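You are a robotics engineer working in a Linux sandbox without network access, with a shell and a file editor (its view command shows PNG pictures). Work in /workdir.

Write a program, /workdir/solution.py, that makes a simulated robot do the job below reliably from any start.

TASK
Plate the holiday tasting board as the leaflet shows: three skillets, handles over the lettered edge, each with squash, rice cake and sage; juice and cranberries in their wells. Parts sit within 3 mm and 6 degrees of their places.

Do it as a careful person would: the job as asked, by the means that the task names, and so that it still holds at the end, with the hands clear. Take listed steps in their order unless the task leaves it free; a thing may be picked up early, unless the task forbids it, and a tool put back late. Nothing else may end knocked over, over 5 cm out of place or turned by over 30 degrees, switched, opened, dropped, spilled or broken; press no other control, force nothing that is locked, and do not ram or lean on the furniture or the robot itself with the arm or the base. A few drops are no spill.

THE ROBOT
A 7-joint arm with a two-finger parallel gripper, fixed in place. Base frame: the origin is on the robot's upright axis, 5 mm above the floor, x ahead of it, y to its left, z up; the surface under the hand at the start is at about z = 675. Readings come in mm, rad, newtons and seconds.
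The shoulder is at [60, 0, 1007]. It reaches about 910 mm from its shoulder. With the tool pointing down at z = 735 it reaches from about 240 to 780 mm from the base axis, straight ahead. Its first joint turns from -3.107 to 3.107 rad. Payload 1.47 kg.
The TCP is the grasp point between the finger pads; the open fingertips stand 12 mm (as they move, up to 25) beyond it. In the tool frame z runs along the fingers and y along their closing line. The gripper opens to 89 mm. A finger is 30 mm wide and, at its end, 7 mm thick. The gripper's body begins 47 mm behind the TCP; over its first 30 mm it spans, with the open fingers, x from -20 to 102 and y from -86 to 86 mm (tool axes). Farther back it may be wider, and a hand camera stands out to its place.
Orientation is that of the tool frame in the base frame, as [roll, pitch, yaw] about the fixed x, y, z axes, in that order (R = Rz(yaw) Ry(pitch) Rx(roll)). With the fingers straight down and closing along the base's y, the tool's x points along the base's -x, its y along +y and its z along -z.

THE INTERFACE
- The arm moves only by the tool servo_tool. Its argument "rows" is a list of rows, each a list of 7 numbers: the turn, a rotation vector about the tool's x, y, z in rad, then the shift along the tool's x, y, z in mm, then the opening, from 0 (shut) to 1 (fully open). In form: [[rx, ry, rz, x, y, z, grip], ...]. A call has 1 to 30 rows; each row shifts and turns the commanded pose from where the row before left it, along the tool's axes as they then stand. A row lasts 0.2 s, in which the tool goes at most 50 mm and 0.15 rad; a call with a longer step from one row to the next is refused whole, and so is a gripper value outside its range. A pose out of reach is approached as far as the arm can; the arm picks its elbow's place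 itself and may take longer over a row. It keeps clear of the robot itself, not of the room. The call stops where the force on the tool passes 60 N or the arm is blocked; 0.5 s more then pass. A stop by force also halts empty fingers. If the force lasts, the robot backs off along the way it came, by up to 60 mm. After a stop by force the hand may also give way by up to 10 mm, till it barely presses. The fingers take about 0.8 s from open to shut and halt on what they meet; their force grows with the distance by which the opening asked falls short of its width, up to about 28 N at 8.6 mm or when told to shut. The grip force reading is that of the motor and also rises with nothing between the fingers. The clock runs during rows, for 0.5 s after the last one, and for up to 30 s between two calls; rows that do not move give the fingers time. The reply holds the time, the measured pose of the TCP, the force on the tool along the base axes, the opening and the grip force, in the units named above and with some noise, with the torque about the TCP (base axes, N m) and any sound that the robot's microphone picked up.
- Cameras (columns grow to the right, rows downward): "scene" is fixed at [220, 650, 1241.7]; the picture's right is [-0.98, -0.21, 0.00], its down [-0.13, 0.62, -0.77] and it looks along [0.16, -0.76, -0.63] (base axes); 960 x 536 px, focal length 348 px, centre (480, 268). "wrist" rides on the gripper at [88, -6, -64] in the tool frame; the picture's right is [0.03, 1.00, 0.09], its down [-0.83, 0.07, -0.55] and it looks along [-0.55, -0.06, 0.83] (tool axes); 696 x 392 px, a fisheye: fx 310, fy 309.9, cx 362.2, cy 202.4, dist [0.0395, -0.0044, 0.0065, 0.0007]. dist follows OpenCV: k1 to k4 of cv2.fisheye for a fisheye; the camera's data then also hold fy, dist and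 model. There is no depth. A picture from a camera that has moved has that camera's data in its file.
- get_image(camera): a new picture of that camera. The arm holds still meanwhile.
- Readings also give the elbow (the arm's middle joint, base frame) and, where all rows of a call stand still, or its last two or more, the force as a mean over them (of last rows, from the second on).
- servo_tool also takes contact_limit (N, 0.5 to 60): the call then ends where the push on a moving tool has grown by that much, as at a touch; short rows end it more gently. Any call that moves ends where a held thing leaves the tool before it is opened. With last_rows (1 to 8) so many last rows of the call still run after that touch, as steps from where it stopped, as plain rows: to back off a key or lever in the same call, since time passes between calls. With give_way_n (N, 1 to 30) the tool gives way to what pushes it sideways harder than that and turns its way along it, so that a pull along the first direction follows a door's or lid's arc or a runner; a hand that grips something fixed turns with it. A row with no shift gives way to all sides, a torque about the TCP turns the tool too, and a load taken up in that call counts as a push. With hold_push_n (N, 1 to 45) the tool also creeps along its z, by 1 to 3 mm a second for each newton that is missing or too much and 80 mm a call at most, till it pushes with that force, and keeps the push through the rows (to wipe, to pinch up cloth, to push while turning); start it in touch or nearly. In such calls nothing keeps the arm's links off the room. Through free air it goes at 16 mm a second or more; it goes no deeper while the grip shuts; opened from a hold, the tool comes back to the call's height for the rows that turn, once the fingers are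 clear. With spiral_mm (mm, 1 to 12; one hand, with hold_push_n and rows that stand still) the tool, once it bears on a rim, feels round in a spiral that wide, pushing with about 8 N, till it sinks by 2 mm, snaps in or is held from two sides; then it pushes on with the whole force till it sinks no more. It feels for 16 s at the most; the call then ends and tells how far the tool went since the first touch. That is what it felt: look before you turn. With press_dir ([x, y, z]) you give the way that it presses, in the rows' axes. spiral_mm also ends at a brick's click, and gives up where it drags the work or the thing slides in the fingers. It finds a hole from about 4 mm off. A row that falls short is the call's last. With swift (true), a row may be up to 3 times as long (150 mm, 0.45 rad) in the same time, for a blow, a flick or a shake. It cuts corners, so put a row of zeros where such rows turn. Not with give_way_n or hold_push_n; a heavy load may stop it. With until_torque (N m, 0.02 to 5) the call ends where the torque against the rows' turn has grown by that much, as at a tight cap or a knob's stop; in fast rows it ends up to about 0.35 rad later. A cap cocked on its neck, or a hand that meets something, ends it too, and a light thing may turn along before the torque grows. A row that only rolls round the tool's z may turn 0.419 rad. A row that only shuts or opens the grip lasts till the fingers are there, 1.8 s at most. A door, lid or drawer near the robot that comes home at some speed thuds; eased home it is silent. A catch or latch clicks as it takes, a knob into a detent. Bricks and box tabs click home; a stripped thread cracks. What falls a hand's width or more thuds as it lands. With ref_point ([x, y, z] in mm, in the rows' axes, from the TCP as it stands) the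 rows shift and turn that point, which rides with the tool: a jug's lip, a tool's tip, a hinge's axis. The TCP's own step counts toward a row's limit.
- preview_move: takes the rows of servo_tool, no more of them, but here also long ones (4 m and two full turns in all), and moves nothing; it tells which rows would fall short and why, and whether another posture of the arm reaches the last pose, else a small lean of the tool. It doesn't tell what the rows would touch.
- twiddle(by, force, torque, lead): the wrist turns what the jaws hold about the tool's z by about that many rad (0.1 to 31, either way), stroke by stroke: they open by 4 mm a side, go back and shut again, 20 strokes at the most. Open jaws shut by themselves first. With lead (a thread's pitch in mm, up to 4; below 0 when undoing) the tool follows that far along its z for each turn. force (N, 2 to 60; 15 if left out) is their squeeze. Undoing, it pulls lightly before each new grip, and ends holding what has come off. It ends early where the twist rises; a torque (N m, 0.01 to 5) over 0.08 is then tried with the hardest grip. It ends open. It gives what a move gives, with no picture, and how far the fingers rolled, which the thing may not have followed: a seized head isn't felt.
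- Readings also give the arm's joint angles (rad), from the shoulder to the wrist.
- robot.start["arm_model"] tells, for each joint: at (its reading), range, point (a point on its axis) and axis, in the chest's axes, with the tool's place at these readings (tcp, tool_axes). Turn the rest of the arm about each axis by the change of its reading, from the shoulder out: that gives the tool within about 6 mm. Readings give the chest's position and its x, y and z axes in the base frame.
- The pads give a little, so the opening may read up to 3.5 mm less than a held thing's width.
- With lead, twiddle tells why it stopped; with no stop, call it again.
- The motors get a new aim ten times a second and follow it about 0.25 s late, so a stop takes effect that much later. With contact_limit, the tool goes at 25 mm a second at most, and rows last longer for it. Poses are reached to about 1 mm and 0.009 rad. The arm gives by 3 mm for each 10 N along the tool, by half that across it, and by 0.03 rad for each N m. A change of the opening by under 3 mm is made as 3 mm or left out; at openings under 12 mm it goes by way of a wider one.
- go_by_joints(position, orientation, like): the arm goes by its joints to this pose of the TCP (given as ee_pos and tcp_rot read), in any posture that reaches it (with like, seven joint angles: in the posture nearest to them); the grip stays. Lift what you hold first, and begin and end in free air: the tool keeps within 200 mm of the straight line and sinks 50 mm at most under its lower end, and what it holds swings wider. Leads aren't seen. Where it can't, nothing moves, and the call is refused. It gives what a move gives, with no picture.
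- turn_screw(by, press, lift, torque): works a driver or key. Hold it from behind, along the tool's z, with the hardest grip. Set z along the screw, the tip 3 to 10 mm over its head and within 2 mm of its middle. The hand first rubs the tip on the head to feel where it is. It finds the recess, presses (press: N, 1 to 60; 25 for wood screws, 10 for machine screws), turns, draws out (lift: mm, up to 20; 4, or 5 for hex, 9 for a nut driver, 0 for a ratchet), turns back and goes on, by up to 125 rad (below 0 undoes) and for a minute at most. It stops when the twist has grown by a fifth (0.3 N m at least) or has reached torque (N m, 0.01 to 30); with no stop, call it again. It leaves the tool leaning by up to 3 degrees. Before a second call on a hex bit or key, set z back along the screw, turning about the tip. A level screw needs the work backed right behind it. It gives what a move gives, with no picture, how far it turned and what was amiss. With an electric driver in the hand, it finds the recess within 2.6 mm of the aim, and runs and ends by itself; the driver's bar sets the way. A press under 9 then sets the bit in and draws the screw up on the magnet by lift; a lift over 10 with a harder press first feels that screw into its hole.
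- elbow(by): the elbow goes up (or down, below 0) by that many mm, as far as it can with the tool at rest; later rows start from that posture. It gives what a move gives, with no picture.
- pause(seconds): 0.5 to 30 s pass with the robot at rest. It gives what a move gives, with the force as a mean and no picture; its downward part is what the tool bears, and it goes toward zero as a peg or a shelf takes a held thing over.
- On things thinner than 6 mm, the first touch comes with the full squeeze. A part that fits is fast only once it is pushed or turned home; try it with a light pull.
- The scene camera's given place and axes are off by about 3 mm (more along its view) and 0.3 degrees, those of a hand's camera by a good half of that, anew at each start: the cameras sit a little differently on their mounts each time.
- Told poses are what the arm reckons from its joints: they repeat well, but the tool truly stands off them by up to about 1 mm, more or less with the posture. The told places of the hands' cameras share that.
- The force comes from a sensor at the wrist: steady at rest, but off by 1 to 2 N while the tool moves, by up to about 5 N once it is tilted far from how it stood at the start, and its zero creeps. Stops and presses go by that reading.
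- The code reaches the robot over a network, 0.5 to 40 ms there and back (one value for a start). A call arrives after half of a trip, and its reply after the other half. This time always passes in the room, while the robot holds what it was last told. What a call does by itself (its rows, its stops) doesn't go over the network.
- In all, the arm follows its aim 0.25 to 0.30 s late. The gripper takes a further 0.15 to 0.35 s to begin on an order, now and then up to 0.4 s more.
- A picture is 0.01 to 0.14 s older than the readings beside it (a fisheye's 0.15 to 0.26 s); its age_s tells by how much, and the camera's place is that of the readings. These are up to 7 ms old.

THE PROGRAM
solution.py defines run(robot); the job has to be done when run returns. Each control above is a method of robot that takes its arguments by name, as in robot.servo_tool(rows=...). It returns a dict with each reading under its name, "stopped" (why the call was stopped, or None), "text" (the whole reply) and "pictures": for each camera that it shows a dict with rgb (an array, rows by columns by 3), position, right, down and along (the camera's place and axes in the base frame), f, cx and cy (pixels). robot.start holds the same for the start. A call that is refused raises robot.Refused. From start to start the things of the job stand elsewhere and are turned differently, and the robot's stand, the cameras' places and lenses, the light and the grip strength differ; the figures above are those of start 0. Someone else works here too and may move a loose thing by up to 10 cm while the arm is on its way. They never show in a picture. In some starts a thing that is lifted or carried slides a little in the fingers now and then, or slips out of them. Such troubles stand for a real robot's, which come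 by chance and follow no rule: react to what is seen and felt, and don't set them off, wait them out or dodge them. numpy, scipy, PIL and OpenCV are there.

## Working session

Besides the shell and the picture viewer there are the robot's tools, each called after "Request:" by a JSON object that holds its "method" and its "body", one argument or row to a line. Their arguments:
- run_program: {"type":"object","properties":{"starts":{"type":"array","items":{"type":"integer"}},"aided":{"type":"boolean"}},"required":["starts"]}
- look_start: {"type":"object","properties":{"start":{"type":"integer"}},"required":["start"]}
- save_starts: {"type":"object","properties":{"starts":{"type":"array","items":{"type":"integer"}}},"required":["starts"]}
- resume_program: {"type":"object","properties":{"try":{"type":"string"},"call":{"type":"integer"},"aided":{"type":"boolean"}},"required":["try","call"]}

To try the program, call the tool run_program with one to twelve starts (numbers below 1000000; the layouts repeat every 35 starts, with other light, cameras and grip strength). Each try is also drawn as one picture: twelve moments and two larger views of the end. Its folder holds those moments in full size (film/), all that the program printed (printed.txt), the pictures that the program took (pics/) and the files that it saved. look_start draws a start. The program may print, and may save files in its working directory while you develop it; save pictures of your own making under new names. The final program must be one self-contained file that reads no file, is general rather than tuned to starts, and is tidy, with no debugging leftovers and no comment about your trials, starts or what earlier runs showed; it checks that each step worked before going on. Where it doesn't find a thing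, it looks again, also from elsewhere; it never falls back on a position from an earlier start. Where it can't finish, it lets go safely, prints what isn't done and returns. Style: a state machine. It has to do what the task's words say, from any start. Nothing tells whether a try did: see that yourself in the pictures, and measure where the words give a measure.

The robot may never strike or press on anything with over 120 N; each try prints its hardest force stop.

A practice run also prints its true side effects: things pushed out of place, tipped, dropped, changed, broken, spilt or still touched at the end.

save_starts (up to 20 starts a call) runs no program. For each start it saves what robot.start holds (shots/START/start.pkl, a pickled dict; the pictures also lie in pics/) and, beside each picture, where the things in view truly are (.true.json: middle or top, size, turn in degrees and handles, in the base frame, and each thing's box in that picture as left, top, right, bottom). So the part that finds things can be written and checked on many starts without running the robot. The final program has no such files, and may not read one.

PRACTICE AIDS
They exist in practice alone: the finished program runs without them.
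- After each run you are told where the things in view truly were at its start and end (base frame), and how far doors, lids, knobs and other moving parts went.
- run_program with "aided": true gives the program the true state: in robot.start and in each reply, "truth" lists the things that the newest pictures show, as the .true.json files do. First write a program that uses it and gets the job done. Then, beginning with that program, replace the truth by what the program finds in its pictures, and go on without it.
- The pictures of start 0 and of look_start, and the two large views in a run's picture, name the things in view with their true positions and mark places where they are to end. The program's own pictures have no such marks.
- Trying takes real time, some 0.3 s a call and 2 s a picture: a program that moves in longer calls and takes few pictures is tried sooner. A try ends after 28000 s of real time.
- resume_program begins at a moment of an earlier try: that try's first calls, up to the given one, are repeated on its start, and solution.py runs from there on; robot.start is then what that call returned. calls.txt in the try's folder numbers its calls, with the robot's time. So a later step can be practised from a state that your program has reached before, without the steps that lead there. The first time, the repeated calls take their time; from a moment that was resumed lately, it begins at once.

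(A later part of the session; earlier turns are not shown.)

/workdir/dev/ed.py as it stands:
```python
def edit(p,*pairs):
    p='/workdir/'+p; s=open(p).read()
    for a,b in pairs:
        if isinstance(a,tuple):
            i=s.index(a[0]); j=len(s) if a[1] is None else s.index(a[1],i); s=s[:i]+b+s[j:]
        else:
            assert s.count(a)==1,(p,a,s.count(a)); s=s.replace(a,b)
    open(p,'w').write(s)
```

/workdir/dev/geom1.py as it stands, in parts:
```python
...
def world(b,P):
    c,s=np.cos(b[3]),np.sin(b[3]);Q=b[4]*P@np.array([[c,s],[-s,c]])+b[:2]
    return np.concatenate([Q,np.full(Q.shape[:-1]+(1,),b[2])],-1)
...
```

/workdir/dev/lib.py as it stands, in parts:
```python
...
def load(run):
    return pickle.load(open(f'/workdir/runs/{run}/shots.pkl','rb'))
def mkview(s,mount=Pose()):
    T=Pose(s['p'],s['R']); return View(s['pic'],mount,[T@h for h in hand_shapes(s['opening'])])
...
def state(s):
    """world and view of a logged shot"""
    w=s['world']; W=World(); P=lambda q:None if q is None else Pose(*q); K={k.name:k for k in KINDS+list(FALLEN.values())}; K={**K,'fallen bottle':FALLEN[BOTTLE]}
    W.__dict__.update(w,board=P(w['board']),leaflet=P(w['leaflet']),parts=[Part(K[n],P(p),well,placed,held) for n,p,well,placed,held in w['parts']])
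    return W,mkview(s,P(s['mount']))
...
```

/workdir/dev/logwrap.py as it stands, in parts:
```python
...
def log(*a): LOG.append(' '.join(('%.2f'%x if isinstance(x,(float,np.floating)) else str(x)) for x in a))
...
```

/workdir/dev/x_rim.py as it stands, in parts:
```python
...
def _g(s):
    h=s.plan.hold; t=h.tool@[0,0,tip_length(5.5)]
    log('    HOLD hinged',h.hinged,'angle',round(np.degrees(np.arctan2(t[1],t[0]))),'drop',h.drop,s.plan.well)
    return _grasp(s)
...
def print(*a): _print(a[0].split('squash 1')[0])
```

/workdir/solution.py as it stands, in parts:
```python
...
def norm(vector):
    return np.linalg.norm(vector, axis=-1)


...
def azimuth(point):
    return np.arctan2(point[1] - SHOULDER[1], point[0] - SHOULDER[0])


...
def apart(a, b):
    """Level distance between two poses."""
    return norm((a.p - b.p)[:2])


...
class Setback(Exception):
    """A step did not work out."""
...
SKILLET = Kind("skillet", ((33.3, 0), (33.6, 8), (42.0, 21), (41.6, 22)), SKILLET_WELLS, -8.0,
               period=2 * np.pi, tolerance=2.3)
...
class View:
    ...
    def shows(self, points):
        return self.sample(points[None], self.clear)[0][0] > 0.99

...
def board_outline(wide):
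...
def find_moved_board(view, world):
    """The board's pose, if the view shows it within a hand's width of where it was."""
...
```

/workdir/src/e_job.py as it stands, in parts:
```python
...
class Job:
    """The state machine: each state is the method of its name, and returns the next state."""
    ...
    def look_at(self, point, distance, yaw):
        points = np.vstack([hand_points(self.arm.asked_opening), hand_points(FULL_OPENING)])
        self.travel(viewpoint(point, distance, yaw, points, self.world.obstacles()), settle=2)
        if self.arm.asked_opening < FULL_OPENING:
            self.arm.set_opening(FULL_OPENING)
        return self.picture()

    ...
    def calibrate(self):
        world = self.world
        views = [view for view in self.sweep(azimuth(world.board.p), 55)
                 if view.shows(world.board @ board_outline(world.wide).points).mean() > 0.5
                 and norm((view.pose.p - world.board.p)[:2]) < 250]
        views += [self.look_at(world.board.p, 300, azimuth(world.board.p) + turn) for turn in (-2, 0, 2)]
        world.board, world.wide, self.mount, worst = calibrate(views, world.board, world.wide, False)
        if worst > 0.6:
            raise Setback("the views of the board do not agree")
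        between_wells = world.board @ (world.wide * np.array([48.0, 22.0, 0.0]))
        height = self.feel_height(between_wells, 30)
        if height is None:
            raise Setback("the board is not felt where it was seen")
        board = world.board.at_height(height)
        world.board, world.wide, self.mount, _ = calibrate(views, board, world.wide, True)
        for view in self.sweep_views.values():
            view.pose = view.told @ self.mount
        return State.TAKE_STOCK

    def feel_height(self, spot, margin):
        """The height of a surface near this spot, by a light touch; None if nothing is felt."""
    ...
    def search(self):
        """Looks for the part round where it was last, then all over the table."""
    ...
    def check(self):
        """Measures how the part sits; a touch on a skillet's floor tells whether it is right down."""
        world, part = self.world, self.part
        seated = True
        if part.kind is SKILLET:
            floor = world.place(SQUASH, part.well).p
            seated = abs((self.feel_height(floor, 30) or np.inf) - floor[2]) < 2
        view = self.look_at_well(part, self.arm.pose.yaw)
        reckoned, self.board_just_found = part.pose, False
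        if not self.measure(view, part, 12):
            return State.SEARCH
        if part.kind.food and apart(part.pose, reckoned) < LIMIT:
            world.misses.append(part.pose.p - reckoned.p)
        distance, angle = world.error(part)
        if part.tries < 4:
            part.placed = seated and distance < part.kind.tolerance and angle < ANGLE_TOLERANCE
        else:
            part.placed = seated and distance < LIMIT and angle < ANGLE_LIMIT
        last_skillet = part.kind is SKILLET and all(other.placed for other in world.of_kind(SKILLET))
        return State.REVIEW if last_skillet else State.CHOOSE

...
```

Request:
{"method": "run_program", "body": {
  "starts": [302,295,308,13,18,309],
  "aided": true
}}

```text
start 302: the program ran to its end; ended at 252 s after 166 calls; force stops 0; side effects: none; picture: runs/063_start302/film.png
truly, at the start (base frame, mm): tasting board middle [444.0, -49.0, 760.0], turned 68.0 degrees; mini skillet middle [343.0, -292.0, 760.0], turned 88.0 degrees; small juice bottle middle [392.0, -464.0, 788.0], turned 108.0 degrees; squash slice middle [457.0, 235.0, 761.0], turned 92.0 degrees; rice cake middle [478.0, 303.0, 763.0], turned 91.0 degrees; sage tip middle [475.0, 378.0, 763.0], turned -63.0 degrees; mini skillet middle [505.0, -352.0, 760.0], turned 45.0 degrees; small juice bottle middle [306.0, -414.0, 788.0], turned -168.0 degrees; squash slice middle [523.0, 233.0, 761.0], turned -7.0 degrees; rice cake middle [551.0, 298.0, 763.0], turned -115.0 degrees; sage tip middle [557.0, 359.0, 763.0], turned -55.0 degrees; mini skillet middle [713.0, -348.0, 760.0], turned 72.0 degrees; small juice bottle middle [513.0, -443.0, 788.0], turned -26.0 degrees; squash slice middle [590.0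, 185.0, 761.0], turned -53.0 degrees; rice cake middle [634.0, 255.0, 763.0], turned 5.0 degrees; sage tip middle [640.0, 340.0, 763.0], turned -47.0 degrees
truly, at the end (base frame, mm): tasting board middle [444.0, -49.0, 760.0], turned 68.0 degrees; mini skillet middle [451.0, -167.0, 772.0], turned 68.0 degrees; small juice bottle middle [392.0, -464.0, 788.0], turned 108.0 degrees; squash slice middle [457.0, 235.0, 761.0], turned 92.0 degrees; rice cake middle [478.0, 303.0, 763.0], turned 91.0 degrees; sage tip middle [475.0, 378.0, 763.0], turned -63.0 degrees; mini skillet middle [491.0, -69.0, 772.0], turned 68.0 degrees; small juice bottle middle [306.0, -414.0, 788.0], turned -168.0 degrees; squash slice middle [523.0, 233.0, 761.0], turned -7.0 degrees; rice cake middle [551.0, 298.0, 763.0], turned -115.0 degrees; sage tip middle [557.0, 359.0, 763.0], turned -55.0 degrees; mini skillet middle [533.0, 29.0, 772.0], turned 66.0 degrees; small juice bottle middle [513.0, -443.0, 788.0], turned -26.0 degrees; squash slice middle [590.0, 185.0, 761.0], turned -53.0 degrees; rice cake middle [634.0, 255.0, 763.0], turned 5.0 degrees; sage tip middle [640.0, 340.0, 763.0], turned -47.0 degrees
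Not done:

start 295: the program ran to its end; ended at 296 s after 217 calls; force stops 0; side effects: none; picture: runs/063_start295/film.png
truly, at the start (base frame, mm): tasting board middle [478.0, 95.0, 684.0], turned 107.0 degrees; mini skillet middle [450.0, -192.0, 684.0], turned -35.0 degrees; small juice bottle middle [686.0, -262.0, 712.0], turned 107.0 degrees; squash slice middle [358.0, 339.0, 685.0], turned -49.0 degrees; rice cake middle [342.0, 423.0, 687.0], turned -113.0 degrees; sage tip middle [354.0, 485.0, 687.0], turned -43.0 degrees; mini skillet middle [549.0, -317.0, 684.0], turned 112.0 degrees; small juice bottle middle [659.0, 40.0, 712.0], turned 46.0 degrees; squash slice middle [447.0, 351.0, 685.0], turned -103.0 degrees; rice cake middle [425.0, 404.0, 687.0], turned 122.0 degrees; sage tip middle [430.0, 494.0, 687.0], turned -35.0 degrees; mini skillet middle [702.0, -84.0, 684.0], turned 25.0 degrees; small juice bottle middle [853.0, -105.0, 712.0], turned 8.0 degrees; squash slice middle [526.0, 368.0, 685.0], turned 115.0 degrees; rice cake middle [512.0, 425.0, 687.0], turned -127.0 degrees; sage tip middle [505.0, 503.0, 687.0], turned -27.0 degrees
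truly, at the end (base frame, mm): tasting board middle [478.0, 95.0, 684.0], turned 107.0 degrees; mini skillet middle [559.0, 10.0, 696.0], turned 109.0 degrees; small juice bottle middle [686.0, -262.0, 712.0], turned 107.0 degrees; squash slice middle [358.0, 339.0, 685.0], turned -49.0 degrees; rice cake middle [342.0, 423.0, 687.0], turned -113.0 degrees; sage tip middle [354.0, 485.0, 687.0], turned -43.0 degrees; mini skillet middle [527.0, 110.0, 696.0], turned 108.0 degrees; small juice bottle middle [659.0, 40.0, 712.0], turned 46.0 degrees; squash slice middle [447.0, 351.0, 685.0], turned -103.0 degrees; rice cake middle [425.0, 404.0, 687.0], turned 122.0 degrees; sage tip middle [430.0, 494.0, 687.0], turned -35.0 degrees; mini skillet middle [496.0, 213.0, 696.0], turned 107.0 degrees; small juice bottle middle [853.0, -105.0, 712.0], turned 8.0 degrees; squash slice middle [526.0, 368.0, 685.0], turned 115.0 degrees; rice cake middle [512.0, 425.0, 687.0], turned -127.0 degrees; sage tip middle [505.0, 503.0, 687.0], turned -27.0 degrees
GRASP: the skillet has slipped out of the fingers
SEARCH: looking for the skillet
Not done:

start 308: the program ran to its end; ended at 280 s after 179 calls; force stops 0; side effects: none; picture: runs/063_start308/film.png
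truly, at the start (base frame, mm): tasting board middle [495.0, -53.0, 763.0], turned -81.0 degrees; mini skillet middle [281.0, -213.0, 763.0], turned 167.0 degrees; small juice bottle middle [538.0, -313.0, 799.0], turned 88.0 degrees; squash slice middle [448.0, 300.0, 763.0], turned 165.0 degrees; rice cake middle [440.0, 382.0, 766.0], turned 77.0 degrees; sage tip middle [481.0, 441.0, 765.0], turned -65.0 degrees; mini skillet middle [596.0, -528.0, 763.0], turned -28.0 degrees; small juice bottle middle [231.0, -452.0, 799.0], turned -34.0 degrees; squash slice middle [520.0, 268.0, 763.0], turned 3.0 degrees; rice cake middle [556.0, 331.0, 766.0], turned 84.0 degrees; sage tip middle [573.0, 417.0, 765.0], turned -57.0 degrees; mini skillet middle [406.0, -521.0, 763.0], turned -158.0 degrees; small juice bottle middle [309.0, -368.0, 799.0], turned -18.0 degrees; squash slice middle [606.0, 234.0, 763.0], turned -118.0 degrees; rice cake middle [628.0, 314.0, 766.0], turned -171.0 degrees; sage tip middle [665.0, 392.0, 765.0], turned -49.0 degrees
truly, at the end (base frame, mm): tasting board middle [495.0, -53.0, 763.0], turned -81.0 degrees; mini skillet middle [440.0, -62.0, 778.0], turned -79.0 degrees; small juice bottle middle [538.0, -313.0, 799.0], turned 88.0 degrees; squash slice middle [448.0, 300.0, 763.0], turned 165.0 degrees; rice cake middle [440.0, 382.0, 766.0], turned 77.0 degrees; sage tip middle [481.0, 441.0, 765.0], turned -65.0 degrees; mini skillet middle [458.0, -177.0, 778.0], turned -80.0 degrees; small juice bottle middle [231.0, -452.0, 799.0], turned -34.0 degrees; squash slice middle [520.0, 268.0, 763.0], turned 3.0 degrees; rice cake middle [556.0, 331.0, 766.0], turned 84.0 degrees; sage tip middle [573.0, 417.0, 765.0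], turned -57.0 degrees; mini skillet middle [422.0, 51.0, 778.0], turned -83.0 degrees; small juice bottle middle [309.0, -368.0, 799.0], turned -18.0 degrees; squash slice middle [606.0, 234.0, 763.0], turned -118.0 degrees; rice cake middle [628.0, 314.0, 766.0], turned -171.0 degrees; sage tip middle [665.0, 392.0, 765.0], turned -49.0 degrees
Not done:

start 13: the program ran to its end; ended at 260 s after 170 calls; force stops 0; side effects: none; picture: runs/063_start13/film.png
truly, at the start (base frame, mm): tasting board middle [439.0, -169.0, 765.0], turned -113.0 degrees; mini skillet middle [282.0, -407.0, 765.0], turned 110.0 degrees; small juice bottle middle [371.0, -728.0, 802.0], turned -15.0 degrees; squash slice middle [509.0, 150.0, 766.0], turned -175.0 degrees; rice cake middle [508.0, 249.0, 769.0], turned 0.0 degrees; sage tip middle [527.0, 313.0, 768.0], turned -62.0 degrees; mini skillet middle [405.0, -449.0, 765.0], turned -12.0 degrees; small juice bottle middle [298.0, -589.0, 802.0], turned 37.0 degrees; squash slice middle [588.0, 144.0, 766.0], turned 147.0 degrees; rice cake middle [581.0, 205.0, 769.0], turned 147.0 degrees; sage tip middle [622.0, 293.0, 768.0], turned -54.0 degrees; mini skillet middle [564.0, -462.0, 765.0], turned -23.0 degrees; small juice bottle middle [502.0, -578.0, 802.0], turned 79.0 degrees; squash slice middle [653.0, 117.0, 766.0], turned 26.0 degrees; rice cake middle [674.0, 187.0, 769.0], turned -48.0 degrees; sage tip middle [717.0, 272.0, 768.0], turned -46.0 degrees
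truly, at the end (base frame, mm): tasting board middle [439.0, -169.0, 765.0], turned -113.0 degrees; mini skillet middle [386.0, -147.0, 781.0], turned -110.0 degrees; small juice bottle middle [371.0, -728.0, 802.0], turned -15.0 degrees; squash slice middle [509.0, 150.0, 766.0], turned -175.0 degrees; rice cake middle [508.0, 249.0, 769.0], turned 0.0 degrees; sage tip middle [527.0, 313.0, 768.0], turned -62.0 degrees; mini skillet middle [432.0, -41.0, 781.0], turned -112.0 degrees; small juice bottle middle [298.0, -589.0, 802.0], turned 37.0 degrees; squash slice middle [588.0, 144.0, 766.0], turned 147.0 degrees; rice cake middle [581.0, 205.0, 769.0], turned 147.0 degrees; sage tip middle [622.0, 293.0, 768.0], turned -54.0 degrees; mini skillet middle [341.0, -254.0, 781.0], turned -115.0 degrees; small juice bottle middle [502.0, -578.0, 802.0], turned 79.0 degrees; squash slice middle [653.0, 117.0, 766.0], turned 26.0 degrees; rice cake middle [674.0, 187.0, 769.0], turned -48.0 degrees; sage tip middle [717.0, 272.0, 768.0], turned -46.0 degrees
Not done:

start 18: the program ran to its end; ended at 644 s after 487 calls; force stops 0; side effects: none; picture: runs/063_start18/film.png
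truly, at the start (base frame, mm): tasting board middle [537.0, 112.0, 712.0], turned -2.0 degrees; mini skillet middle [386.0, -149.0, 712.0], turned 8.0 degrees; small juice bottle middle [471.0, -301.0, 744.0], turned 105.0 degrees; squash slice middle [395.0, 305.0, 713.0], turned 132.0 degrees; rice cake middle [384.0, 359.0, 715.0], turned 117.0 degrees; sage tip middle [385.0, 451.0, 715.0], turned -37.0 degrees; mini skillet middle [535.0, -134.0, 712.0], turned 30.0 degrees; small juice bottle middle [586.0, -304.0, 744.0], turned -87.0 degrees; squash slice middle [490.0, 335.0, 713.0], turned 0.0 degrees; rice cake middle [468.0, 400.0, 715.0], turned 103.0 degrees; sage tip middle [461.0, 469.0, 715.0], turned -29.0 degrees; mini skillet middle [672.0, -86.0, 712.0], turned -6.0 degrees; small juice bottle middle [435.0, -223.0, 744.0], turned -151.0 degrees; squash slice middle [560.0, 350.0, 713.0], turned -120.0 degrees; rice cake middle [549.0, 411.0, 715.0], turned 35.0 degrees; sage tip middle [538.0, 488.0, 715.0], turned -21.0 degrees
truly, at the end (base frame, mm): tasting board middle [535.0, 113.0, 712.0], turned -2.0 degrees; mini skillet middle [633.0, 62.0, 726.0], turned -2.0 degrees; small juice bottle middle [471.0, -301.0, 744.0], turned 105.0 degrees; squash slice middle [395.0, 305.0, 713.0], turned 132.0 degrees; rice cake middle [384.0, 359.0, 715.0], turned 117.0 degrees; sage tip middle [385.0, 451.0, 715.0], turned -37.0 degrees; mini skillet middle [433.0, 66.0, 726.0], turned -2.0 degrees; small juice bottle middle [586.0, -304.0, 744.0], turned -87.0 degrees; squash slice middle [490.0, 335.0, 713.0], turned 0.0 degrees; rice cake middle [468.0, 400.0, 715.0], turned 103.0 degrees; sage tip middle [461.0, 469.0, 715.0], turned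 -29.0 degrees; mini skillet middle [533.0, 65.0, 726.0], turned -4.0 degrees; small juice bottle middle [435.0, -223.0, 744.0], turned -151.0 degrees; squash slice middle [560.0, 350.0, 713.0], turned -120.0 degrees; rice cake middle [549.0, 411.0, 715.0], turned 35.0 degrees; sage tip middle [538.0, 488.0, 715.0], turned -21.0 degrees
GRASP: the skillet is not under the fingers
CARRY: the board is not where it was
Not done: skillet 3,

start 309: the program ran to its end; ended at 613 s after 352 calls; force stops 0; side effects: none; picture: runs/063_start309/film.png
truly, at the start (base frame, mm): tasting board middle [559.0, -51.0, 681.0], turned -20.0 degrees; mini skillet middle [365.0, -326.0, 681.0], turned 163.0 degrees; small juice bottle middle [354.0, -452.0, 710.0], turned -71.0 degrees; squash slice middle [571.0, 127.0, 682.0], turned -88.0 degrees; rice cake middle [562.0, 205.0, 683.0], turned -146.0 degrees; sage tip middle [613.0, 268.0, 683.0], turned -72.0 degrees; mini skillet middle [541.0, -284.0, 681.0], turned -100.0 degrees; small juice bottle middle [631.0, -507.0, 710.0], turned -120.0 degrees; squash slice middle [627.0, 94.0, 682.0], turned -153.0 degrees; rice cake middle [664.0, 167.0, 683.0], turned -142.0 degrees; sage tip middle [681.0, 241.0, 683.0], turned -64.0 degrees; mini skillet middle [656.0, -600.0, 681.0], turned 84.0 degrees; small juice bottle middle [497.0, -453.0, 710.0], turned -177.0 degrees; squash slice middle [708.0, 94.0, 682.0], turned 8.0 degrees; rice cake middle [724.0, 158.0, 683.0], turned -91.0 degrees; sage tip middle [749.0, 213.0, 683.0], turned -56.0 degrees
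truly, at the end (base frame, mm): tasting board middle [502.0, -66.0, 681.0], turned -20.0 degrees; mini skillet middle [371.0, -329.0, 681.0], turned 163.0 degrees; small juice bottle middle [354.0, -452.0, 710.0], turned -71.0 degrees; squash slice middle [571.0, 127.0, 682.0], turned -88.0 degrees; rice cake middle [562.0, 205.0, 683.0], turned -146.0 degrees; sage tip middle [613.0, 268.0, 683.0], turned -72.0 degrees; mini skillet middle [545.0, -281.0, 681.0], turned -102.0 degrees; small juice bottle middle [631.0, -507.0, 710.0], turned -120.0 degrees; squash slice middle [627.0, 94.0, 682.0], turned -153.0 degrees; rice cake middle [664.0, 167.0, 683.0], turned -142.0 degrees; sage tip middle [681.0, 241.0, 683.0], turned -64.0 degrees; mini skillet middle [655.0, -596.0, 681.0], turned 98.0 degrees; small juice bottle middle [497.0, -453.0, 710.0], turned -177.0 degrees; squash slice middle [708.0, 94.0, 682.0], turned 8.0 degrees; rice cake middle [724.0, 158.0, 683.0], turned -91.0 degrees; sage tip middle [749.0, 213.0, 683.0], turned -56.0 degrees
GRASP: the skillet is not under the fingers
GRASP: the skillet is not under the fingers
GRASP: the fingers met something on their way to the skillet
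GRASP: the fingers met something on their way to the skillet
GRASP: the fingers met something on their way to the skillet
GRASP: the fingers met something on their way to the skillet
GRASP: the fingers met something on their way to the skillet
GRASP: the fingers met something on their way to the skillet
GRASP: the fingers met something on their way to the skillet
GRASP: the fingers met something on their way to the skillet
GRASP: the fingers met something on their way to the skillet
GRASP: the fingers met something on their way to the skillet
GRASP: the skillet is not under the fingers
GRASP: the skillet is not under the fingers
GRASP: the fingers met something on their way to the skillet
GRASP: the fingers met something on their way to the skillet
GRASP: the fingers met something on their way to the skillet
GRASP: the fingers met something on their way to the skillet
GRASP: the fingers met something on their way to the skillet
GRASP: the fingers met something on their way to the skillet
GRASP: the fingers met something on their way to the skillet
GRASP: the fingers met something on their way to the skillet
GRASP: the fingers met something on their way to the skillet
GRASP: the fingers met something on their way to the skillet
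GRASP: the fingers met something on their way to the skillet
GRASP: the fingers met something on their way to the skillet
GRASP: the fingers met something on their way to the skillet
GRASP: the fingers met something on their way to the skillet
GRASP: the fingers met something on their way to the skillet
GRASP: the fingers met something on their way to the skillet
Not done: skillet 1, skillet 2, skillet 3,
```

```bash
cd /workdir && N=$(ls runs | tail -1 | cut -c1-3); for R in runs/${N}_*; do echo $R; grep -E "HOLD|inhand|RESULT|lower|!!" $R/log.txt | sed 's/  */ /g;s/HOLD hinged//;s/RESULT skillet//;s/ true .*//' | tr '\n' '|' | sed 's/| False angle/\n False angle/g;s/| True angle/\n True angle/g'; echo; done
```

```text
runs/063_start13
  False angle -135 drop 6.15 0| inhand [ 0.4 -2.3 -1.5] 0 tilt 1 5.50 27.40| lower [-0.1 0.1 -0. ] 27.30|  True 1.32 0.38 [ 0.9 -1. 0. ]|  False angle 45 drop 6.15 1| inhand [-1.3 1. -3.1] 2 tilt 1 6.00 27.30| lower [-0.3 0.4 0.7] 27.50|  True 1.09 2.37 [-0.2 1.1 0. ]|  False angle 120 drop 6.15 2| inhand [-1. 0.4 -3.2] 0 tilt 2 6.00 27.50| lower [-0.4 -0.1 -0.5] 27.50|  True 1.43 1.60 [-1.2 -0.7 0. ]|
runs/063_start18
  False angle 45 drop 6.54 0| !! Setback('the skillet is not under the fingers')|  False angle 105 drop 6.54 0| inhand [ 1.5 -0.3 -6.8] 0 tilt 3 6.10 27.30| lower [-0. -0.3 -0.3] 27.60|  True 1.39 0.07 [-0.7 -1.2 0. ]|  False angle -135 drop 6.54 1| !! Setback('the board is not where it was')| inhand [ 0.2 -0.6 -8.2] 1 tilt 6 5.70 27.80| lower [-0.2 -0.3 -3.8] 27.40|  False angle -45 drop 6.54 1| inhand [ 1.6 -0.1 -7. ] -1 tilt 5 6.10 27.60| lower [-0.1 0.2 -0.3] 27.60|  True 1.30 1.54 [-0.7 1.1 0. ]|  False angle -135 drop 6.54 2| inhand [-0.3 0.4 -4.6] 4 tilt 3 6.10 27.60| lower [0.2 0.5 2.5] 27.90| lower [-0.3 -0. -0.4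] 27.80|  False 0.57 4.07 [ 0. 0.6 -0. ]|  True angle -90 drop 0.00 2| inhand [-0. 2.2 -1.8] 0 tilt 1 16.80 28.00| lower [ 0.9 -0.6 6. ] 28.10| lower [ 0.2 -0.6 6.1] 28.10| lower [ 0.6 0.6 13.2] 27.90| lower [ 0.6 -0.1 7.1] 28.40|  False 1.14 0.30 [-1.1 0.2 0. ]|  True angle -90 drop 0.00 2| inhand [-0.9 2.1 -2. ] 0 tilt 1 16.80 27.90| lower [ 0.5 -0.2 3.6] 27.90|  False 1.07 0.01 [-1. 0.3 0. ]|  True angle -90 drop 0.00 2| inhand [-0.5 2.3 -1.8] 0 tilt 1 16.80 27.70| lower [ 0.3 -0.5 3.9] 27.50|  False 1.02 0.44 [-0.8 0.6 0. ]|  True angle -90 drop 0.00 2| inhand [-0.5 2.2 -2.1] 0 tilt 2 16.80 28.00| lower [ 0.3 -0.3 4.6] 27.80| lower [ 0.1 -0.4 4.5] 27.40| lower [ 0.5 -1. 9.3] 28.30| lower [-0. -0.1 4.3] 27.70|  False 0.58 0.27 [-0.5 -0.3 0. ]|  True angle -90 drop 0.00 2| inhand [-0.2 1.6 -1.3] 0 tilt 1 16.80 28.30| lower [ 0.4 -0.4 2.7] 27.70|  False 0.92 0.49 [-0.8 0.5 0. ]|  True angle -90 drop 0.00 2| inhand [ -0.1 -0.5 -30.3] 0 tilt 15 16.80 28.30| lower [-0.2 -0.3 27.2] 27.70| lower [ 0.4 0.2 21.5] 27.70|  False 0.64 3.95 [-0. -0.6 0. ]|  True angle -90 drop 0.00 2| inhand [-0.4 2.1 -1.3] 0 tilt 1 16.80 28.10| lower [ 0.1 -0.4 3.8] 28.30|  False 1.06 0.14 [-1. 0.4 -0. ]|
runs/063_start295
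  False angle -165 drop 7.98 0| !! Setback('the skillet has slipped out of the fingers')|  False angle -165 drop 7.98 0| inhand [-1.1 -0.8 0.2] 1 tilt 1 5.60 26.90| lower [-0.6 -0.1 0.2] 26.80| lower [-0.5 -0.4 -0.5] 26.90|  True 0.67 1.62 [0.4 0.5 0. ]|  False angle -30 drop 7.98 1| inhand [-2.4 -4.8 -9.7] 1 tilt 4 4.80 27.30| lower [0.3 0.3 2.8] 26.90| lower [0.5 0.3 2.8] 26.90|  True 0.84 0.61 [-0.4 -0.7 0. ]|  False angle -135 drop 7.98 2| inhand [ 0.2 -0.2 -2.1] 0 tilt 2 6.00 28.00| lower [-0.4 0.2 0.2] 27.00| lower [-0.5 0.1 0.5] 27.20|  True 1.51 0.42 [-1.3 0.8 0. ]|
runs/063_start302
  False angle -135 drop 7.95 0| inhand [-1. 0.7 -4.3] 0 tilt 2 5.20 21.20| lower [-0.4 0.4 -0.9] 21.10|  True 1.33 0.11 [-0.8 1.1 0. ]|  False angle 0 drop 7.95 1| inhand [-1. -1.4 -6.2] -1 tilt 3 5.20 21.40| lower [-0.5 0.1 -0.6] 21.30|  True 1.32 0.62 [-1.3 -0.2 0. ]|  False angle 75 drop 7.95 2| inhand [ 2.7 -0.5 -14.7] -1 tilt 6 5.90 21.70| lower [-0.2 0.4 -0. ] 21.80| lower [0. 0.5 4.7] 21.50|  True 0.09 1.34 [-0.1 -0.1 0. ]|
runs/063_start308
  False angle -150 drop 5.99 0| inhand [ 0.2 0. -3.9] -1 tilt 2 5.60 27.10| lower [ 0.3 -0.3 0.1] 27.40|  True 1.28 2.29 [1.3 0.1 0. ]|  False angle 30 drop 5.99 1| inhand [-0.2 0.9 -2.4] 0 tilt 2 5.90 28.30| lower [ 0.1 0.1 -0. ] 27.90|  True 0.85 1.45 [0.2 0.8 0. ]|  False angle 120 drop 5.99 2| inhand [-0.9 -1. -5.4] 1 tilt 2 5.90 28.10| lower [-0.2 0.3 -0.4] 27.70|  True 0.65 1.02 [-0.3 -0.6 0. ]|
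runs/063_start309
  False angle -45 drop 7.58 0| !! Setback('the skillet is not under the fingers')|  False angle -30 drop 7.58 0| !! Setback('the skillet is not under the fingers')|  False angle -45 drop 7.58 0| !! Setback('the fingers met something on their way to the skillet')|  False angle -30 drop 7.58 0| !! Setback('the fingers met something on their way to the skillet')|  False angle 60 drop 7.58 0| !! Setback('the fingers met something on their way to the skillet')|  False angle -45 drop 7.58 0| !! Setback('the fingers met something on their way to the skillet')|  False angle -45 drop 7.58 0| !! Setback('the fingers met something on their way to the skillet')|  False angle 75 drop 7.58 0| !! Setback('the fingers met something on their way to the skillet')|  False angle -15 drop 7.58 0| !! Setback('the fingers met something on their way to the skillet')|  False angle -135 drop 7.58 0| !! Setback('the fingers met something on their way to the skillet')|  False angle -15 drop 7.58 0| !! Setback('the fingers met something on their way to the skillet')|  False angle -135 drop 7.58 0| !! Setback('the fingers met something on their way to the skillet')|  False angle 90 drop 7.58 0| !! Setback('the skillet is not under the fingers')|  False angle 15 drop 7.58 0| !! Setback('the skillet is not under the fingers')|  False angle 90 drop 7.58 0| !! Setback('the fingers met something on their way to the skillet')|  False angle 0 drop 7.58 0| !! Setback('the fingers met something on their way to the skillet')|  False angle 15 drop 7.58 0| !! Setback('the fingers met something on their way to the skillet')|  False angle 0 drop 7.58 0| !! Setback('the fingers met something on their way to the skillet')|  False angle -150 drop 7.58 0| !! Setback('the fingers met something on their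 way to the skillet')|  False angle 30 drop 7.58 0| !! Setback('the fingers met something on their way to the skillet')|  False angle 15 drop 7.58 0| !! Setback('the fingers met something on their way to the skillet')|  False angle 90 drop 7.58 0| !! Setback('the fingers met something on their way to the skillet')|  False angle -30 drop 7.58 0| !! Setback('the fingers met something on their way to the skillet')|  False angle 180 drop 7.58 0| !! Setback('the fingers met something on their way to the skillet')|  False angle 60 drop 7.58 0| !! Setback('the fingers met something on their way to the skillet')|  False angle -45 drop 7.58 0| !! Setback('the fingers met something on their way to the skillet')|  False angle -135 drop 7.58 0| !! Setback('the fingers met something on their way to the skillet')|  False angle 75 drop 7.58 0| !! Setback('the fingers met something on their way to the skillet')|  False angle 60 drop 7.58 0| !! Setback('the fingers met something on their way to the skillet')|  False angle 45 drop 7.58 0| !! Setback('the fingers met something on their way to the skillet')|
```

```bash
cd /workdir; cut -c1-170 runs/063_start309/log.txt | grep -v -E "squash|rice|sage" | head -52; echo ......; grep -E "felt|RESULT|calibrate|measure_tall" runs/063_start18/log.txt | cut -c1-150; grep -B4 "felt" runs/063_start18/log.txt | tail -12 | cut -c1-190
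```

```text
SURVEY call 0 shot 0 
    go_by_joints [ 0.5 -0.2  0.   2.2  0.   1.  -0. ]
    find_table 667.21
    find_board 0.63 [561.1 -46.1 687.2] -21.00 332.80
CALIBRATE call 35 shot 11 
    calibrate 8 [558.9 -49.9 689.6] -20.23 331.29 [3.2 2.8 0.2] [2.3 0.2 2.1] 0.35
    stop 61 stopped in row 26: the force on the tool changed by as much as was ask [613.6 -45.5 708.3] [0.3 0.5 0.4]
    stop 63 stopped in row 8: the force on the tool changed by as much as was aske [613.3 -45.3 708.7] [-0.3  0.3  1.1]
    felt -6.17
    calibrate 8 [559.1 -50.  683.4] -20.17 332.27 [ 3.2 -0.3  4.8] [-2.6 -0.4  1.2] 0.74
TAKE_STOCK call 64 shot 18 
    measure_tall 78.38
    find_leaflet [ 760.4 -166.6  663.3] -5.72 392.00
    skillet [ 359.1 -348.   663.3] [-0.7  0.3  7.7] -1 tilt 0
    juice bottle [ 355.1 -454.   663.3] [-1.1  2.   7.7]  tilt 0
    skillet [ 565.1 -288.   663.3] [-1.8  0.1  7.7] 0 tilt 0
    juice bottle [ 497.1 -454.   663.3] [-0.1  1.   7.7]  tilt 0
    cranberry pot [ 419.1 -562.   663.3] -
    juice bottle [ 631.1 -508.   663.3] [-0.1  1.   7.7]  tilt 0
    skillet [ 633.1 -598.   663.3] [0.4 0.4 7.7] 2 tilt 0
CHOOSE call 65 shot 18 
LOOK call 65 shot 18 skillet
    go_by_joints [-0.7 -0.1 -0.   2.4 -0.   0.7 -0. ]
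    seen [ 357.7 -347.   663.3] true [ 0.7 -0.7  7.7] 0 tilt 0 r 408 cost 0.66 [-1.8  0.   0.7] [0.6 0.  0.7] 0
    HOLD hinged False angle -45 drop 7.58 0
GRASP call 69 shot 19 skillet
    there 0.34 [ 5.5 -4.4  0. ]
  !! Setback('the skillet is not under the fingers')
CHOOSE call 74 shot 20 
LOOK call 74 shot 20 skillet
    seen [ 564.  -287.4  663.3] true [-0.7 -0.5  7.7] 0 tilt 0 r 573 cost 0.46 [-0.1  0.   0.7] [0.9 0.  0.7] 0
    HOLD hinged False angle -30 drop 7.58 0
GRASP call 78 shot 21 skillet
    preview would fall short: row 7 (row 7: the arm is stretched; short by 13.0 mm and 0.087 rad; another posture of the arm reaches the last pose)
    go_by_joints [-0.6 -0.1 -0.1  2.4 -0.   0.7  0. ]
    there 0.33 [ 2.  -3.3  0. ]
  !! Setback('the skillet is not under the fingers')
CHOOSE call 85 shot 22 
LOOK call 85 shot 22 skillet
    seen [ 358.  -347.2  663.3] true [ 0.4 -0.4  7.7] 0 tilt 0 r 409 cost 0.65 [-1.8  0.   0.7] [0.6 0.  0.7] 0
    HOLD hinged False angle -45 drop 7.58 0
GRASP call 89 shot 23 skillet
    stop 93 stopped in row 7: the force on the tool changed by as much as was aske [ 331.8 -298.6  697.8] [ 1.2 -1.4 -0.7]
  !! Setback('the fingers met something on their way to the skillet')
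CHOOSE call 94 shot 23 
LOOK call 94 shot 23 skillet
    seen [ 563.2 -286.9  663.3] true [ 0.1 -1.1  7.7] 0 tilt 0 r 572 cost 0.46 [-0.1  0.   0.7] [0.9 0.  0.7] 0
    HOLD hinged False angle -30 drop 7.58 0
GRASP call 98 shot 24 skillet
    stop 102 stopped in row 6: the force on the tool changed by as much as was aske [ 525.8 -332.   703.6] [ 0.2 -0.9 -0.1]
  !! Setback('the fingers met something on their way to the skillet')
CHOOSE call 103 shot 24 
......
    calibrate 9 [534.5 111.6 723.6] -1.96 311.32 [0.8 3.2 1. ] [5.5 2.9 3. ] 0.45
    felt -1.50
    calibrate 9 [534.5 111.6 722.1] -1.97 311.77 [0.6 2.7 1.9] [4.5 3.7 3.2] 0.54
    measure_tall 86.94
    felt 0.54
    RESULT skillet True 1.39 0.07 [-0.7 -1.2  0. ] true [ 1.5 -2.   1. ] 0 tilt 0
    felt 0.34
    RESULT skillet True 1.30 1.54 [-0.7  1.1  0. ] true [2.  1.3 1. ] -2 tilt 0
    felt 2.04
    RESULT skillet False 0.57 4.07 [ 0.   0.6 -0. ] true [2.8 1.5 1. ] 4 tilt 0
    felt 2.04
    RESULT skillet False 1.14 0.30 [-1.1  0.2  0. ] true [0.2 1.2 1. ] 0 tilt 0
    felt 2.04
    RESULT skillet False 1.07 0.01 [-1.   0.3  0. ] true [0.4 0.9 1. ] 0 tilt 0
    felt 2.24
    RESULT skillet False 1.02 0.44 [-0.8  0.6  0. ] true [0.6 1.9 1. ] 0 tilt 0
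    felt 2.24
    RESULT skillet False 0.58 0.27 [-0.5 -0.3  0. ] true [0.9 1.5 1. ] 0 tilt 0
    felt 2.04
    RESULT skillet False 0.92 0.49 [-0.8  0.5  0. ] true [0.9 1.3 1. ] 0 tilt 0
    felt 2.14
    RESULT skillet False 0.64 3.95 [-0.  -0.6  0. ] true [1.4 0.3 1. ] 4 tilt 0
    felt 2.24
    RESULT skillet False 1.06 0.14 [-1.   0.4 -0. ] true [1.  1.3 1. ] 0 tilt 0
--
    lower [ 0.4  0.2 21.5] 27.70
CHECK call 438 shot 78 skillet
    stop 442 stopped in row 20: the force on the tool changed by as much as was ask [632.6  82.2 745.4] [ 0.2 -0.2  0.3]
    stop 444 stopped in row 8: the force on the tool changed by as much as was aske [632.7  82.2 745.5] [ 0.1 -0.1  0.4]
    felt 2.14
--
    lower [ 0.1 -0.4  3.8] 28.30
CHECK call 474 shot 85 skillet
    stop 478 stopped in row 20: the force on the tool changed by as much as was ask [632.6  81.8 745.7] [ 0.  -0.2  0.3]
    stop 480 stopped in row 9: the force on the tool changed by as much as was aske [632.6  82.  745.6] [-0.1  0.   0.3]
    felt 2.24
```

```bash
cd /workdir && python3 - <<'E'
import glob,re,numpy as np
cal=[];seat=[];bad=[];worst=[]
for f in sorted(glob.glob('runs/*/log.txt')):
    st=None;felt=None;first=True
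    for l in open(f):
        if re.match(r'[A-Z_]+ call',l): st=l.split()[0]; felt=None; first=True
        if l.strip().startswith('calibrate') and first and int(f[5:8])>=22: worst.append(float(l.split()[-1])); first=False
        m=re.match(r'\s+felt (\S+)',l)
        if m and m[1]!='None':
            felt=float(m[1])
            if st=='CALIBRATE': cal.append(felt)
        m=re.search(r'RESULT skillet.*true \[(.*?)\].*tilt (\d+)',l)
        if m and felt is not None: (seat if int(m[2])==0 and float(m[1].split()[2])<2.5 else bad).append((felt,int(m[2]),f[5:17]))
print('calibration felt-seen',len(cal),np.sort(cal)[:6],np.sort(cal)[-6:])
s=np.sort([x[0] for x in seat]); print('seated',len(s),s[:5],s[-16:]); print('unseated',bad); print('worst',len(worst),np.sort(worst)[-10:])
E
```

```text
calibration felt-seen 80 [-6.41 -6.17 -2.52 -2.27 -2.14 -1.92] [2.11 2.17 2.65 3.34 3.35 5.38]
seated 230 [-0.62 -0.62 -0.52 -0.43 -0.42] [0.77 0.81 0.87 0.91 0.91 0.94 1.14 1.21 2.04 2.04 2.04 2.04 2.14 2.24
 2.24 2.24]
unseated []
worst 96 [0.41 0.42 0.42 0.42 0.45 0.45 0.47 0.51 0.54 0.59]
```

```bash
cd /workdir/dev && python3 - <<'E'
from ed import edit
edit('src/e_job.py',
('''        if height is None:
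            raise Setback("the board is not felt where it was seen")
''','''        seen = find_moved_board(self.look_at(world.board.p, 300, azimuth(world.board.p)), world)
        if height is None or seen is None or apart(seen, world.board) > 4:
            raise Setback("the board is no longer where it was seen")
'''),
('''            seated = abs((self.feel_height(floor, 30) or np.inf) - floor[2]) < 2
''','''            depth = -SKILLET.seat * world.tall
            seated = abs((self.feel_height(floor, 30) or np.inf) - floor[2]) < 0.4 * depth
'''))
E
cat > t52.py <<'E'
from lib import *
for f in sorted(glob.glob('/workdir/runs/*/shots.pkl'))[-9:]:
    S=pickle.load(open(f,'rb')); C=[s for s in S if s['tag']=='calibrate'][-3:]; W,_=state(C[0])
    V=[mkview(s) for s in S if s['tag'] in('survey','calibrate')]
    use=[v for v in V[:-3] if v.shows(W.board@board_outline(W.wide).points).mean()>0.5 and norm((v.pose.p-W.board.p)[:2])<250]+V[-3:]
    W.board,W.wide,m,worst=calibrate(use,W.board,W.wide,False); t=time.time(); seen=find_moved_board(V[-2],W)
    print(f[14:27],round(worst,2),seen and round(apart(seen,W.board),2),round(time.time()-t,1),'s')
E
python3 t52.py
cat > x_all.py <<'E'

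# experiment: the whole job, the skillets by their rims
_stock=Job.take_stock
def _take_stock(self):
    self.world.handles_slip=True
    return _stock(self)
Job.take_stock=_take_stock
E
cd ..; cat src/*.py dev/x_log.py dev/x_all.py > solution.py
```

```text
060_start302/ 0.42 0.23 10.2 s
061_start302/ 0.37 0.15 9.7 s
062_start302/ 0.34 0.27 9.6 s
063_start13/s 0.35 0.31 9.9 s
063_start18/s 0.45 0.26 10.6 s
063_start295/ 0.29 0.04 9.8 s
063_start302/ 0.34 0.2 9.6 s
063_start308/ 0.26 0.11 10.1 s
063_start309/ 0.35 0.39 9.2 s
```

Request:
{"method": "run_program", "body": {
  "starts": [309,18,302],
  "aided": true
}}

```text
start 309: the program ran to its end; ended at 764 s after 529 calls; force stops 0; side effects: none; picture: runs/064_start309/film.png
truly, at the start (base frame, mm): tasting board middle [559.0, -51.0, 681.0], turned -20.0 degrees; mini skillet middle [365.0, -326.0, 681.0], turned 163.0 degrees; small juice bottle middle [354.0, -452.0, 710.0], turned -71.0 degrees; squash slice middle [571.0, 127.0, 682.0], turned -88.0 degrees; rice cake middle [562.0, 205.0, 683.0], turned -146.0 degrees; sage tip middle [613.0, 268.0, 683.0], turned -72.0 degrees; mini skillet middle [541.0, -284.0, 681.0], turned -100.0 degrees; small juice bottle middle [631.0, -507.0, 710.0], turned -120.0 degrees; squash slice middle [627.0, 94.0, 682.0], turned -153.0 degrees; rice cake middle [664.0, 167.0, 683.0], turned -142.0 degrees; sage tip middle [681.0, 241.0, 683.0], turned -64.0 degrees; mini skillet middle [656.0, -600.0, 681.0], turned 84.0 degrees; small juice bottle middle [497.0, -453.0, 710.0], turned -177.0 degrees; squash slice middle [708.0, 94.0, 682.0], turned 8.0 degrees; rice cake middle [724.0, 158.0, 683.0], turned -91.0 degrees; sage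 tip middle [749.0, 213.0, 683.0], turned -56.0 degrees
truly, at the end (base frame, mm): tasting board middle [559.0, -50.0, 681.0], turned -20.0 degrees; mini skillet middle [442.0, -61.0, 693.0], turned -20.0 degrees; small juice bottle middle [580.0, 3.0, 722.0], turned -62.0 degrees; squash slice middle [450.0, -41.0, 694.0], turned -123.0 degrees; rice cake middle [451.0, -40.0, 710.0], turned -151.0 degrees; sage tip middle [450.0, -40.0, 728.0], turned -21.0 degrees; mini skillet middle [543.0, -99.0, 693.0], turned -17.0 degrees; small juice bottle middle [462.0, 48.0, 722.0], turned -110.0 degrees; squash slice middle [549.0, -76.0, 694.0], turned -143.0 degrees; rice cake middle [549.0, -77.0, 710.0], turned -147.0 degrees; sage tip middle [549.0, -78.0, 728.0], turned -20.0 degrees; mini skillet middle [643.0, -136.0, 693.0], turned -17.0 degrees; small juice bottle middle [521.0, 25.0, 722.0], turned -167.0 degrees; squash slice middle [649.0, -113.0, 694.0], turned 17.0 degrees; rice cake middle [649.0, -115.0, 710.0], turned -96.0 degrees; sage tip middle [649.0, -114.0, 728.0], turned -20.0 degrees
X look_over -> CHOOSE sk0 1.4/0.2 sk1 0.9/3.0 sk2 1.2/3.0
X look_over -> DONE sk0 1.7/0.1 sk1 1.3/3.1 sk2 1.0/3.1 sq0 2.0/0.0 sq1 1.9/0.0 sq2 1.0/0.0 ri0 1.2/0.0 ri1 1.8/0.0 ri2 1.9/0.0 sa0 1.5/0.0 sa1 2.0/0.0 sa2 1.4/0.1 cr0 1.1/0.0 ju0 0.7/0.0 ju1 0.8/0.0 ju2 0.6/0.0
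The board is plated.

start 18: the program ran to its end; ended at 825 s after 584 calls; force stops 0; side effects: none; picture: runs/064_start18/film.png
truly, at the start (base frame, mm): tasting board middle [537.0, 112.0, 712.0], turned -2.0 degrees; mini skillet middle [386.0, -149.0, 712.0], turned 8.0 degrees; small juice bottle middle [471.0, -301.0, 744.0], turned 105.0 degrees; squash slice middle [395.0, 305.0, 713.0], turned 132.0 degrees; rice cake middle [384.0, 359.0, 715.0], turned 117.0 degrees; sage tip middle [385.0, 451.0, 715.0], turned -37.0 degrees; mini skillet middle [535.0, -134.0, 712.0], turned 30.0 degrees; small juice bottle middle [586.0, -304.0, 744.0], turned -87.0 degrees; squash slice middle [490.0, 335.0, 713.0], turned 0.0 degrees; rice cake middle [468.0, 400.0, 715.0], turned 103.0 degrees; sage tip middle [461.0, 469.0, 715.0], turned -29.0 degrees; mini skillet middle [672.0, -86.0, 712.0], turned -6.0 degrees; small juice bottle middle [435.0, -223.0, 744.0], turned -151.0 degrees; squash slice middle [560.0, 350.0, 713.0], turned -120.0 degrees; rice cake middle [549.0, 411.0, 715.0], turned 35.0 degrees; sage tip middle [538.0, 488.0, 715.0], turned -21.0 degrees
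truly, at the end (base frame, mm): tasting board middle [537.0, 112.0, 712.0], turned -2.0 degrees; mini skillet middle [434.0, 66.0, 726.0], turned -5.0 degrees; small juice bottle middle [479.0, 169.0, 757.0], turned 102.0 degrees; squash slice middle [435.0, 89.0, 727.0], turned 129.0 degrees; rice cake middle [437.0, 89.0, 745.0], turned 115.0 degrees; sage tip middle [436.0, 88.0, 764.0], turned -2.0 degrees; mini skillet middle [534.0, 62.0, 726.0], turned -4.0 degrees; small juice bottle middle [420.0, 170.0, 757.0], turned -93.0 degrees; squash slice middle [535.0, 85.0, 727.0], turned 13.0 degrees; rice cake middle [536.0, 85.0, 745.0], turned 101.0 degrees; sage tip middle [535.0, 84.0, 764.0], turned -2.0 degrees; mini skillet middle [636.0, 60.0, 726.0], turned 0.0 degrees; small juice bottle middle [540.0, 167.0, 757.0], turned -153.0 degrees; squash slice middle [635.0, 82.0, 727.0], turned -122.0 degrees; rice cake middle [636.0, 81.0, 745.0], turned 34.0 degrees; sage tip middle [636.0, 81.0, 764.0], turned -2.0 degrees
CARRY: the board is not where it was
X look_over -> CHOOSE sk0 0.8/3.1 sk1 0.4/2.2 sk2 1.1/1.8
GRASP: the rice cake did not get there: stopped in row 1: the held thing left the tool; the commanded pose is now the measured one
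GRASP: the rice cake did not get there: stopped in row 1: the held thing left the tool; the commanded pose is now the measured one
X look_over -> DONE sk0 1.2/3.1 sk1 0.5/2.1 sk2 1.0/2.1 sq0 2.8/0.0 sq1 1.9/0.0 sq2 1.6/0.0 ri0 2.2/0.0 ri1 1.6/0.0 ri2 2.1/0.0 sa0 1.8/0.1 sa1 2.0/0.1 sa2 1.4/0.2 cr0 1.1/0.0 ju0 1.0/0.0 ju1 1.0/0.0 ju2 0.8/0.0
The board is plated.

start 302: the program ran to its end; ended at 781 s after 541 calls; force stops 0; side effects: none; picture: runs/064_start302/film.png
truly, at the start (base frame, mm): tasting board middle [444.0, -49.0, 760.0], turned 68.0 degrees; mini skillet middle [343.0, -292.0, 760.0], turned 88.0 degrees; small juice bottle middle [392.0, -464.0, 788.0], turned 108.0 degrees; squash slice middle [457.0, 235.0, 761.0], turned 92.0 degrees; rice cake middle [478.0, 303.0, 763.0], turned 91.0 degrees; sage tip middle [475.0, 378.0, 763.0], turned -63.0 degrees; mini skillet middle [505.0, -352.0, 760.0], turned 45.0 degrees; small juice bottle middle [306.0, -414.0, 788.0], turned -168.0 degrees; squash slice middle [523.0, 233.0, 761.0], turned -7.0 degrees; rice cake middle [551.0, 298.0, 763.0], turned -115.0 degrees; sage tip middle [557.0, 359.0, 763.0], turned -55.0 degrees; mini skillet middle [713.0, -348.0, 760.0], turned 72.0 degrees; small juice bottle middle [513.0, -443.0, 788.0], turned -26.0 degrees; squash slice middle [590.0, 185.0, 761.0], turned -53.0 degrees; rice cake middle [634.0, 255.0, 763.0], turned 5.0 degrees; sage tip middle [640.0, 340.0, 763.0], turned -47.0 degrees
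truly, at the end (base frame, mm): tasting board middle [444.0, -49.0, 760.0], turned 68.0 degrees; mini skillet middle [451.0, -168.0, 772.0], turned 67.0 degrees; small juice bottle middle [365.0, -86.0, 800.0], turned 115.0 degrees; squash slice middle [429.0, -159.0, 773.0], turned 86.0 degrees; rice cake middle [429.0, -159.0, 789.0], turned 83.0 degrees; sage tip middle [430.0, -159.0, 806.0], turned -112.0 degrees; mini skillet middle [492.0, -69.0, 772.0], turned 69.0 degrees; small juice bottle middle [389.0, -26.0, 800.0], turned -160.0 degrees; squash slice middle [471.0, -61.0, 773.0], turned -31.0 degrees; rice cake middle [471.0, -61.0, 789.0], turned -124.0 degrees; sage tip middle [470.0, -61.0, 806.0], turned -113.0 degrees; mini skillet middle [533.0, 30.0, 772.0], turned 68.0 degrees; small juice bottle middle [341.0, -146.0, 800.0], turned -18.0 degrees; squash slice middle [512.0, 39.0, 773.0], turned -76.0 degrees; rice cake middle [511.0, 39.0, 789.0], turned -1.0 degrees; sage tip middle [512.0, 38.0, 806.0], turned -112.0 degrees
CARRY: the skillet has slipped out of the fingers
SEARCH: looking for the skillet
X look_over -> CHOOSE sk0 0.8/0.8 sk1 1.4/1.2 sk2 0.4/0.6
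X look_over -> DONE sk0 1.0/0.7 sk1 1.0/1.1 sk2 0.3/0.8 sq0 1.4/0.0 sq1 1.0/0.0 sq2 0.8/0.0 ri0 1.3/0.0 ri1 0.7/0.0 ri2 0.5/0.0 sa0 1.0/0.5 sa1 0.9/0.1 sa2 1.4/0.2 cr0 0.3/0.0 ju0 0.8/0.0 ju1 0.5/0.0 ju2 0.4/0.0
The board is plated.
```

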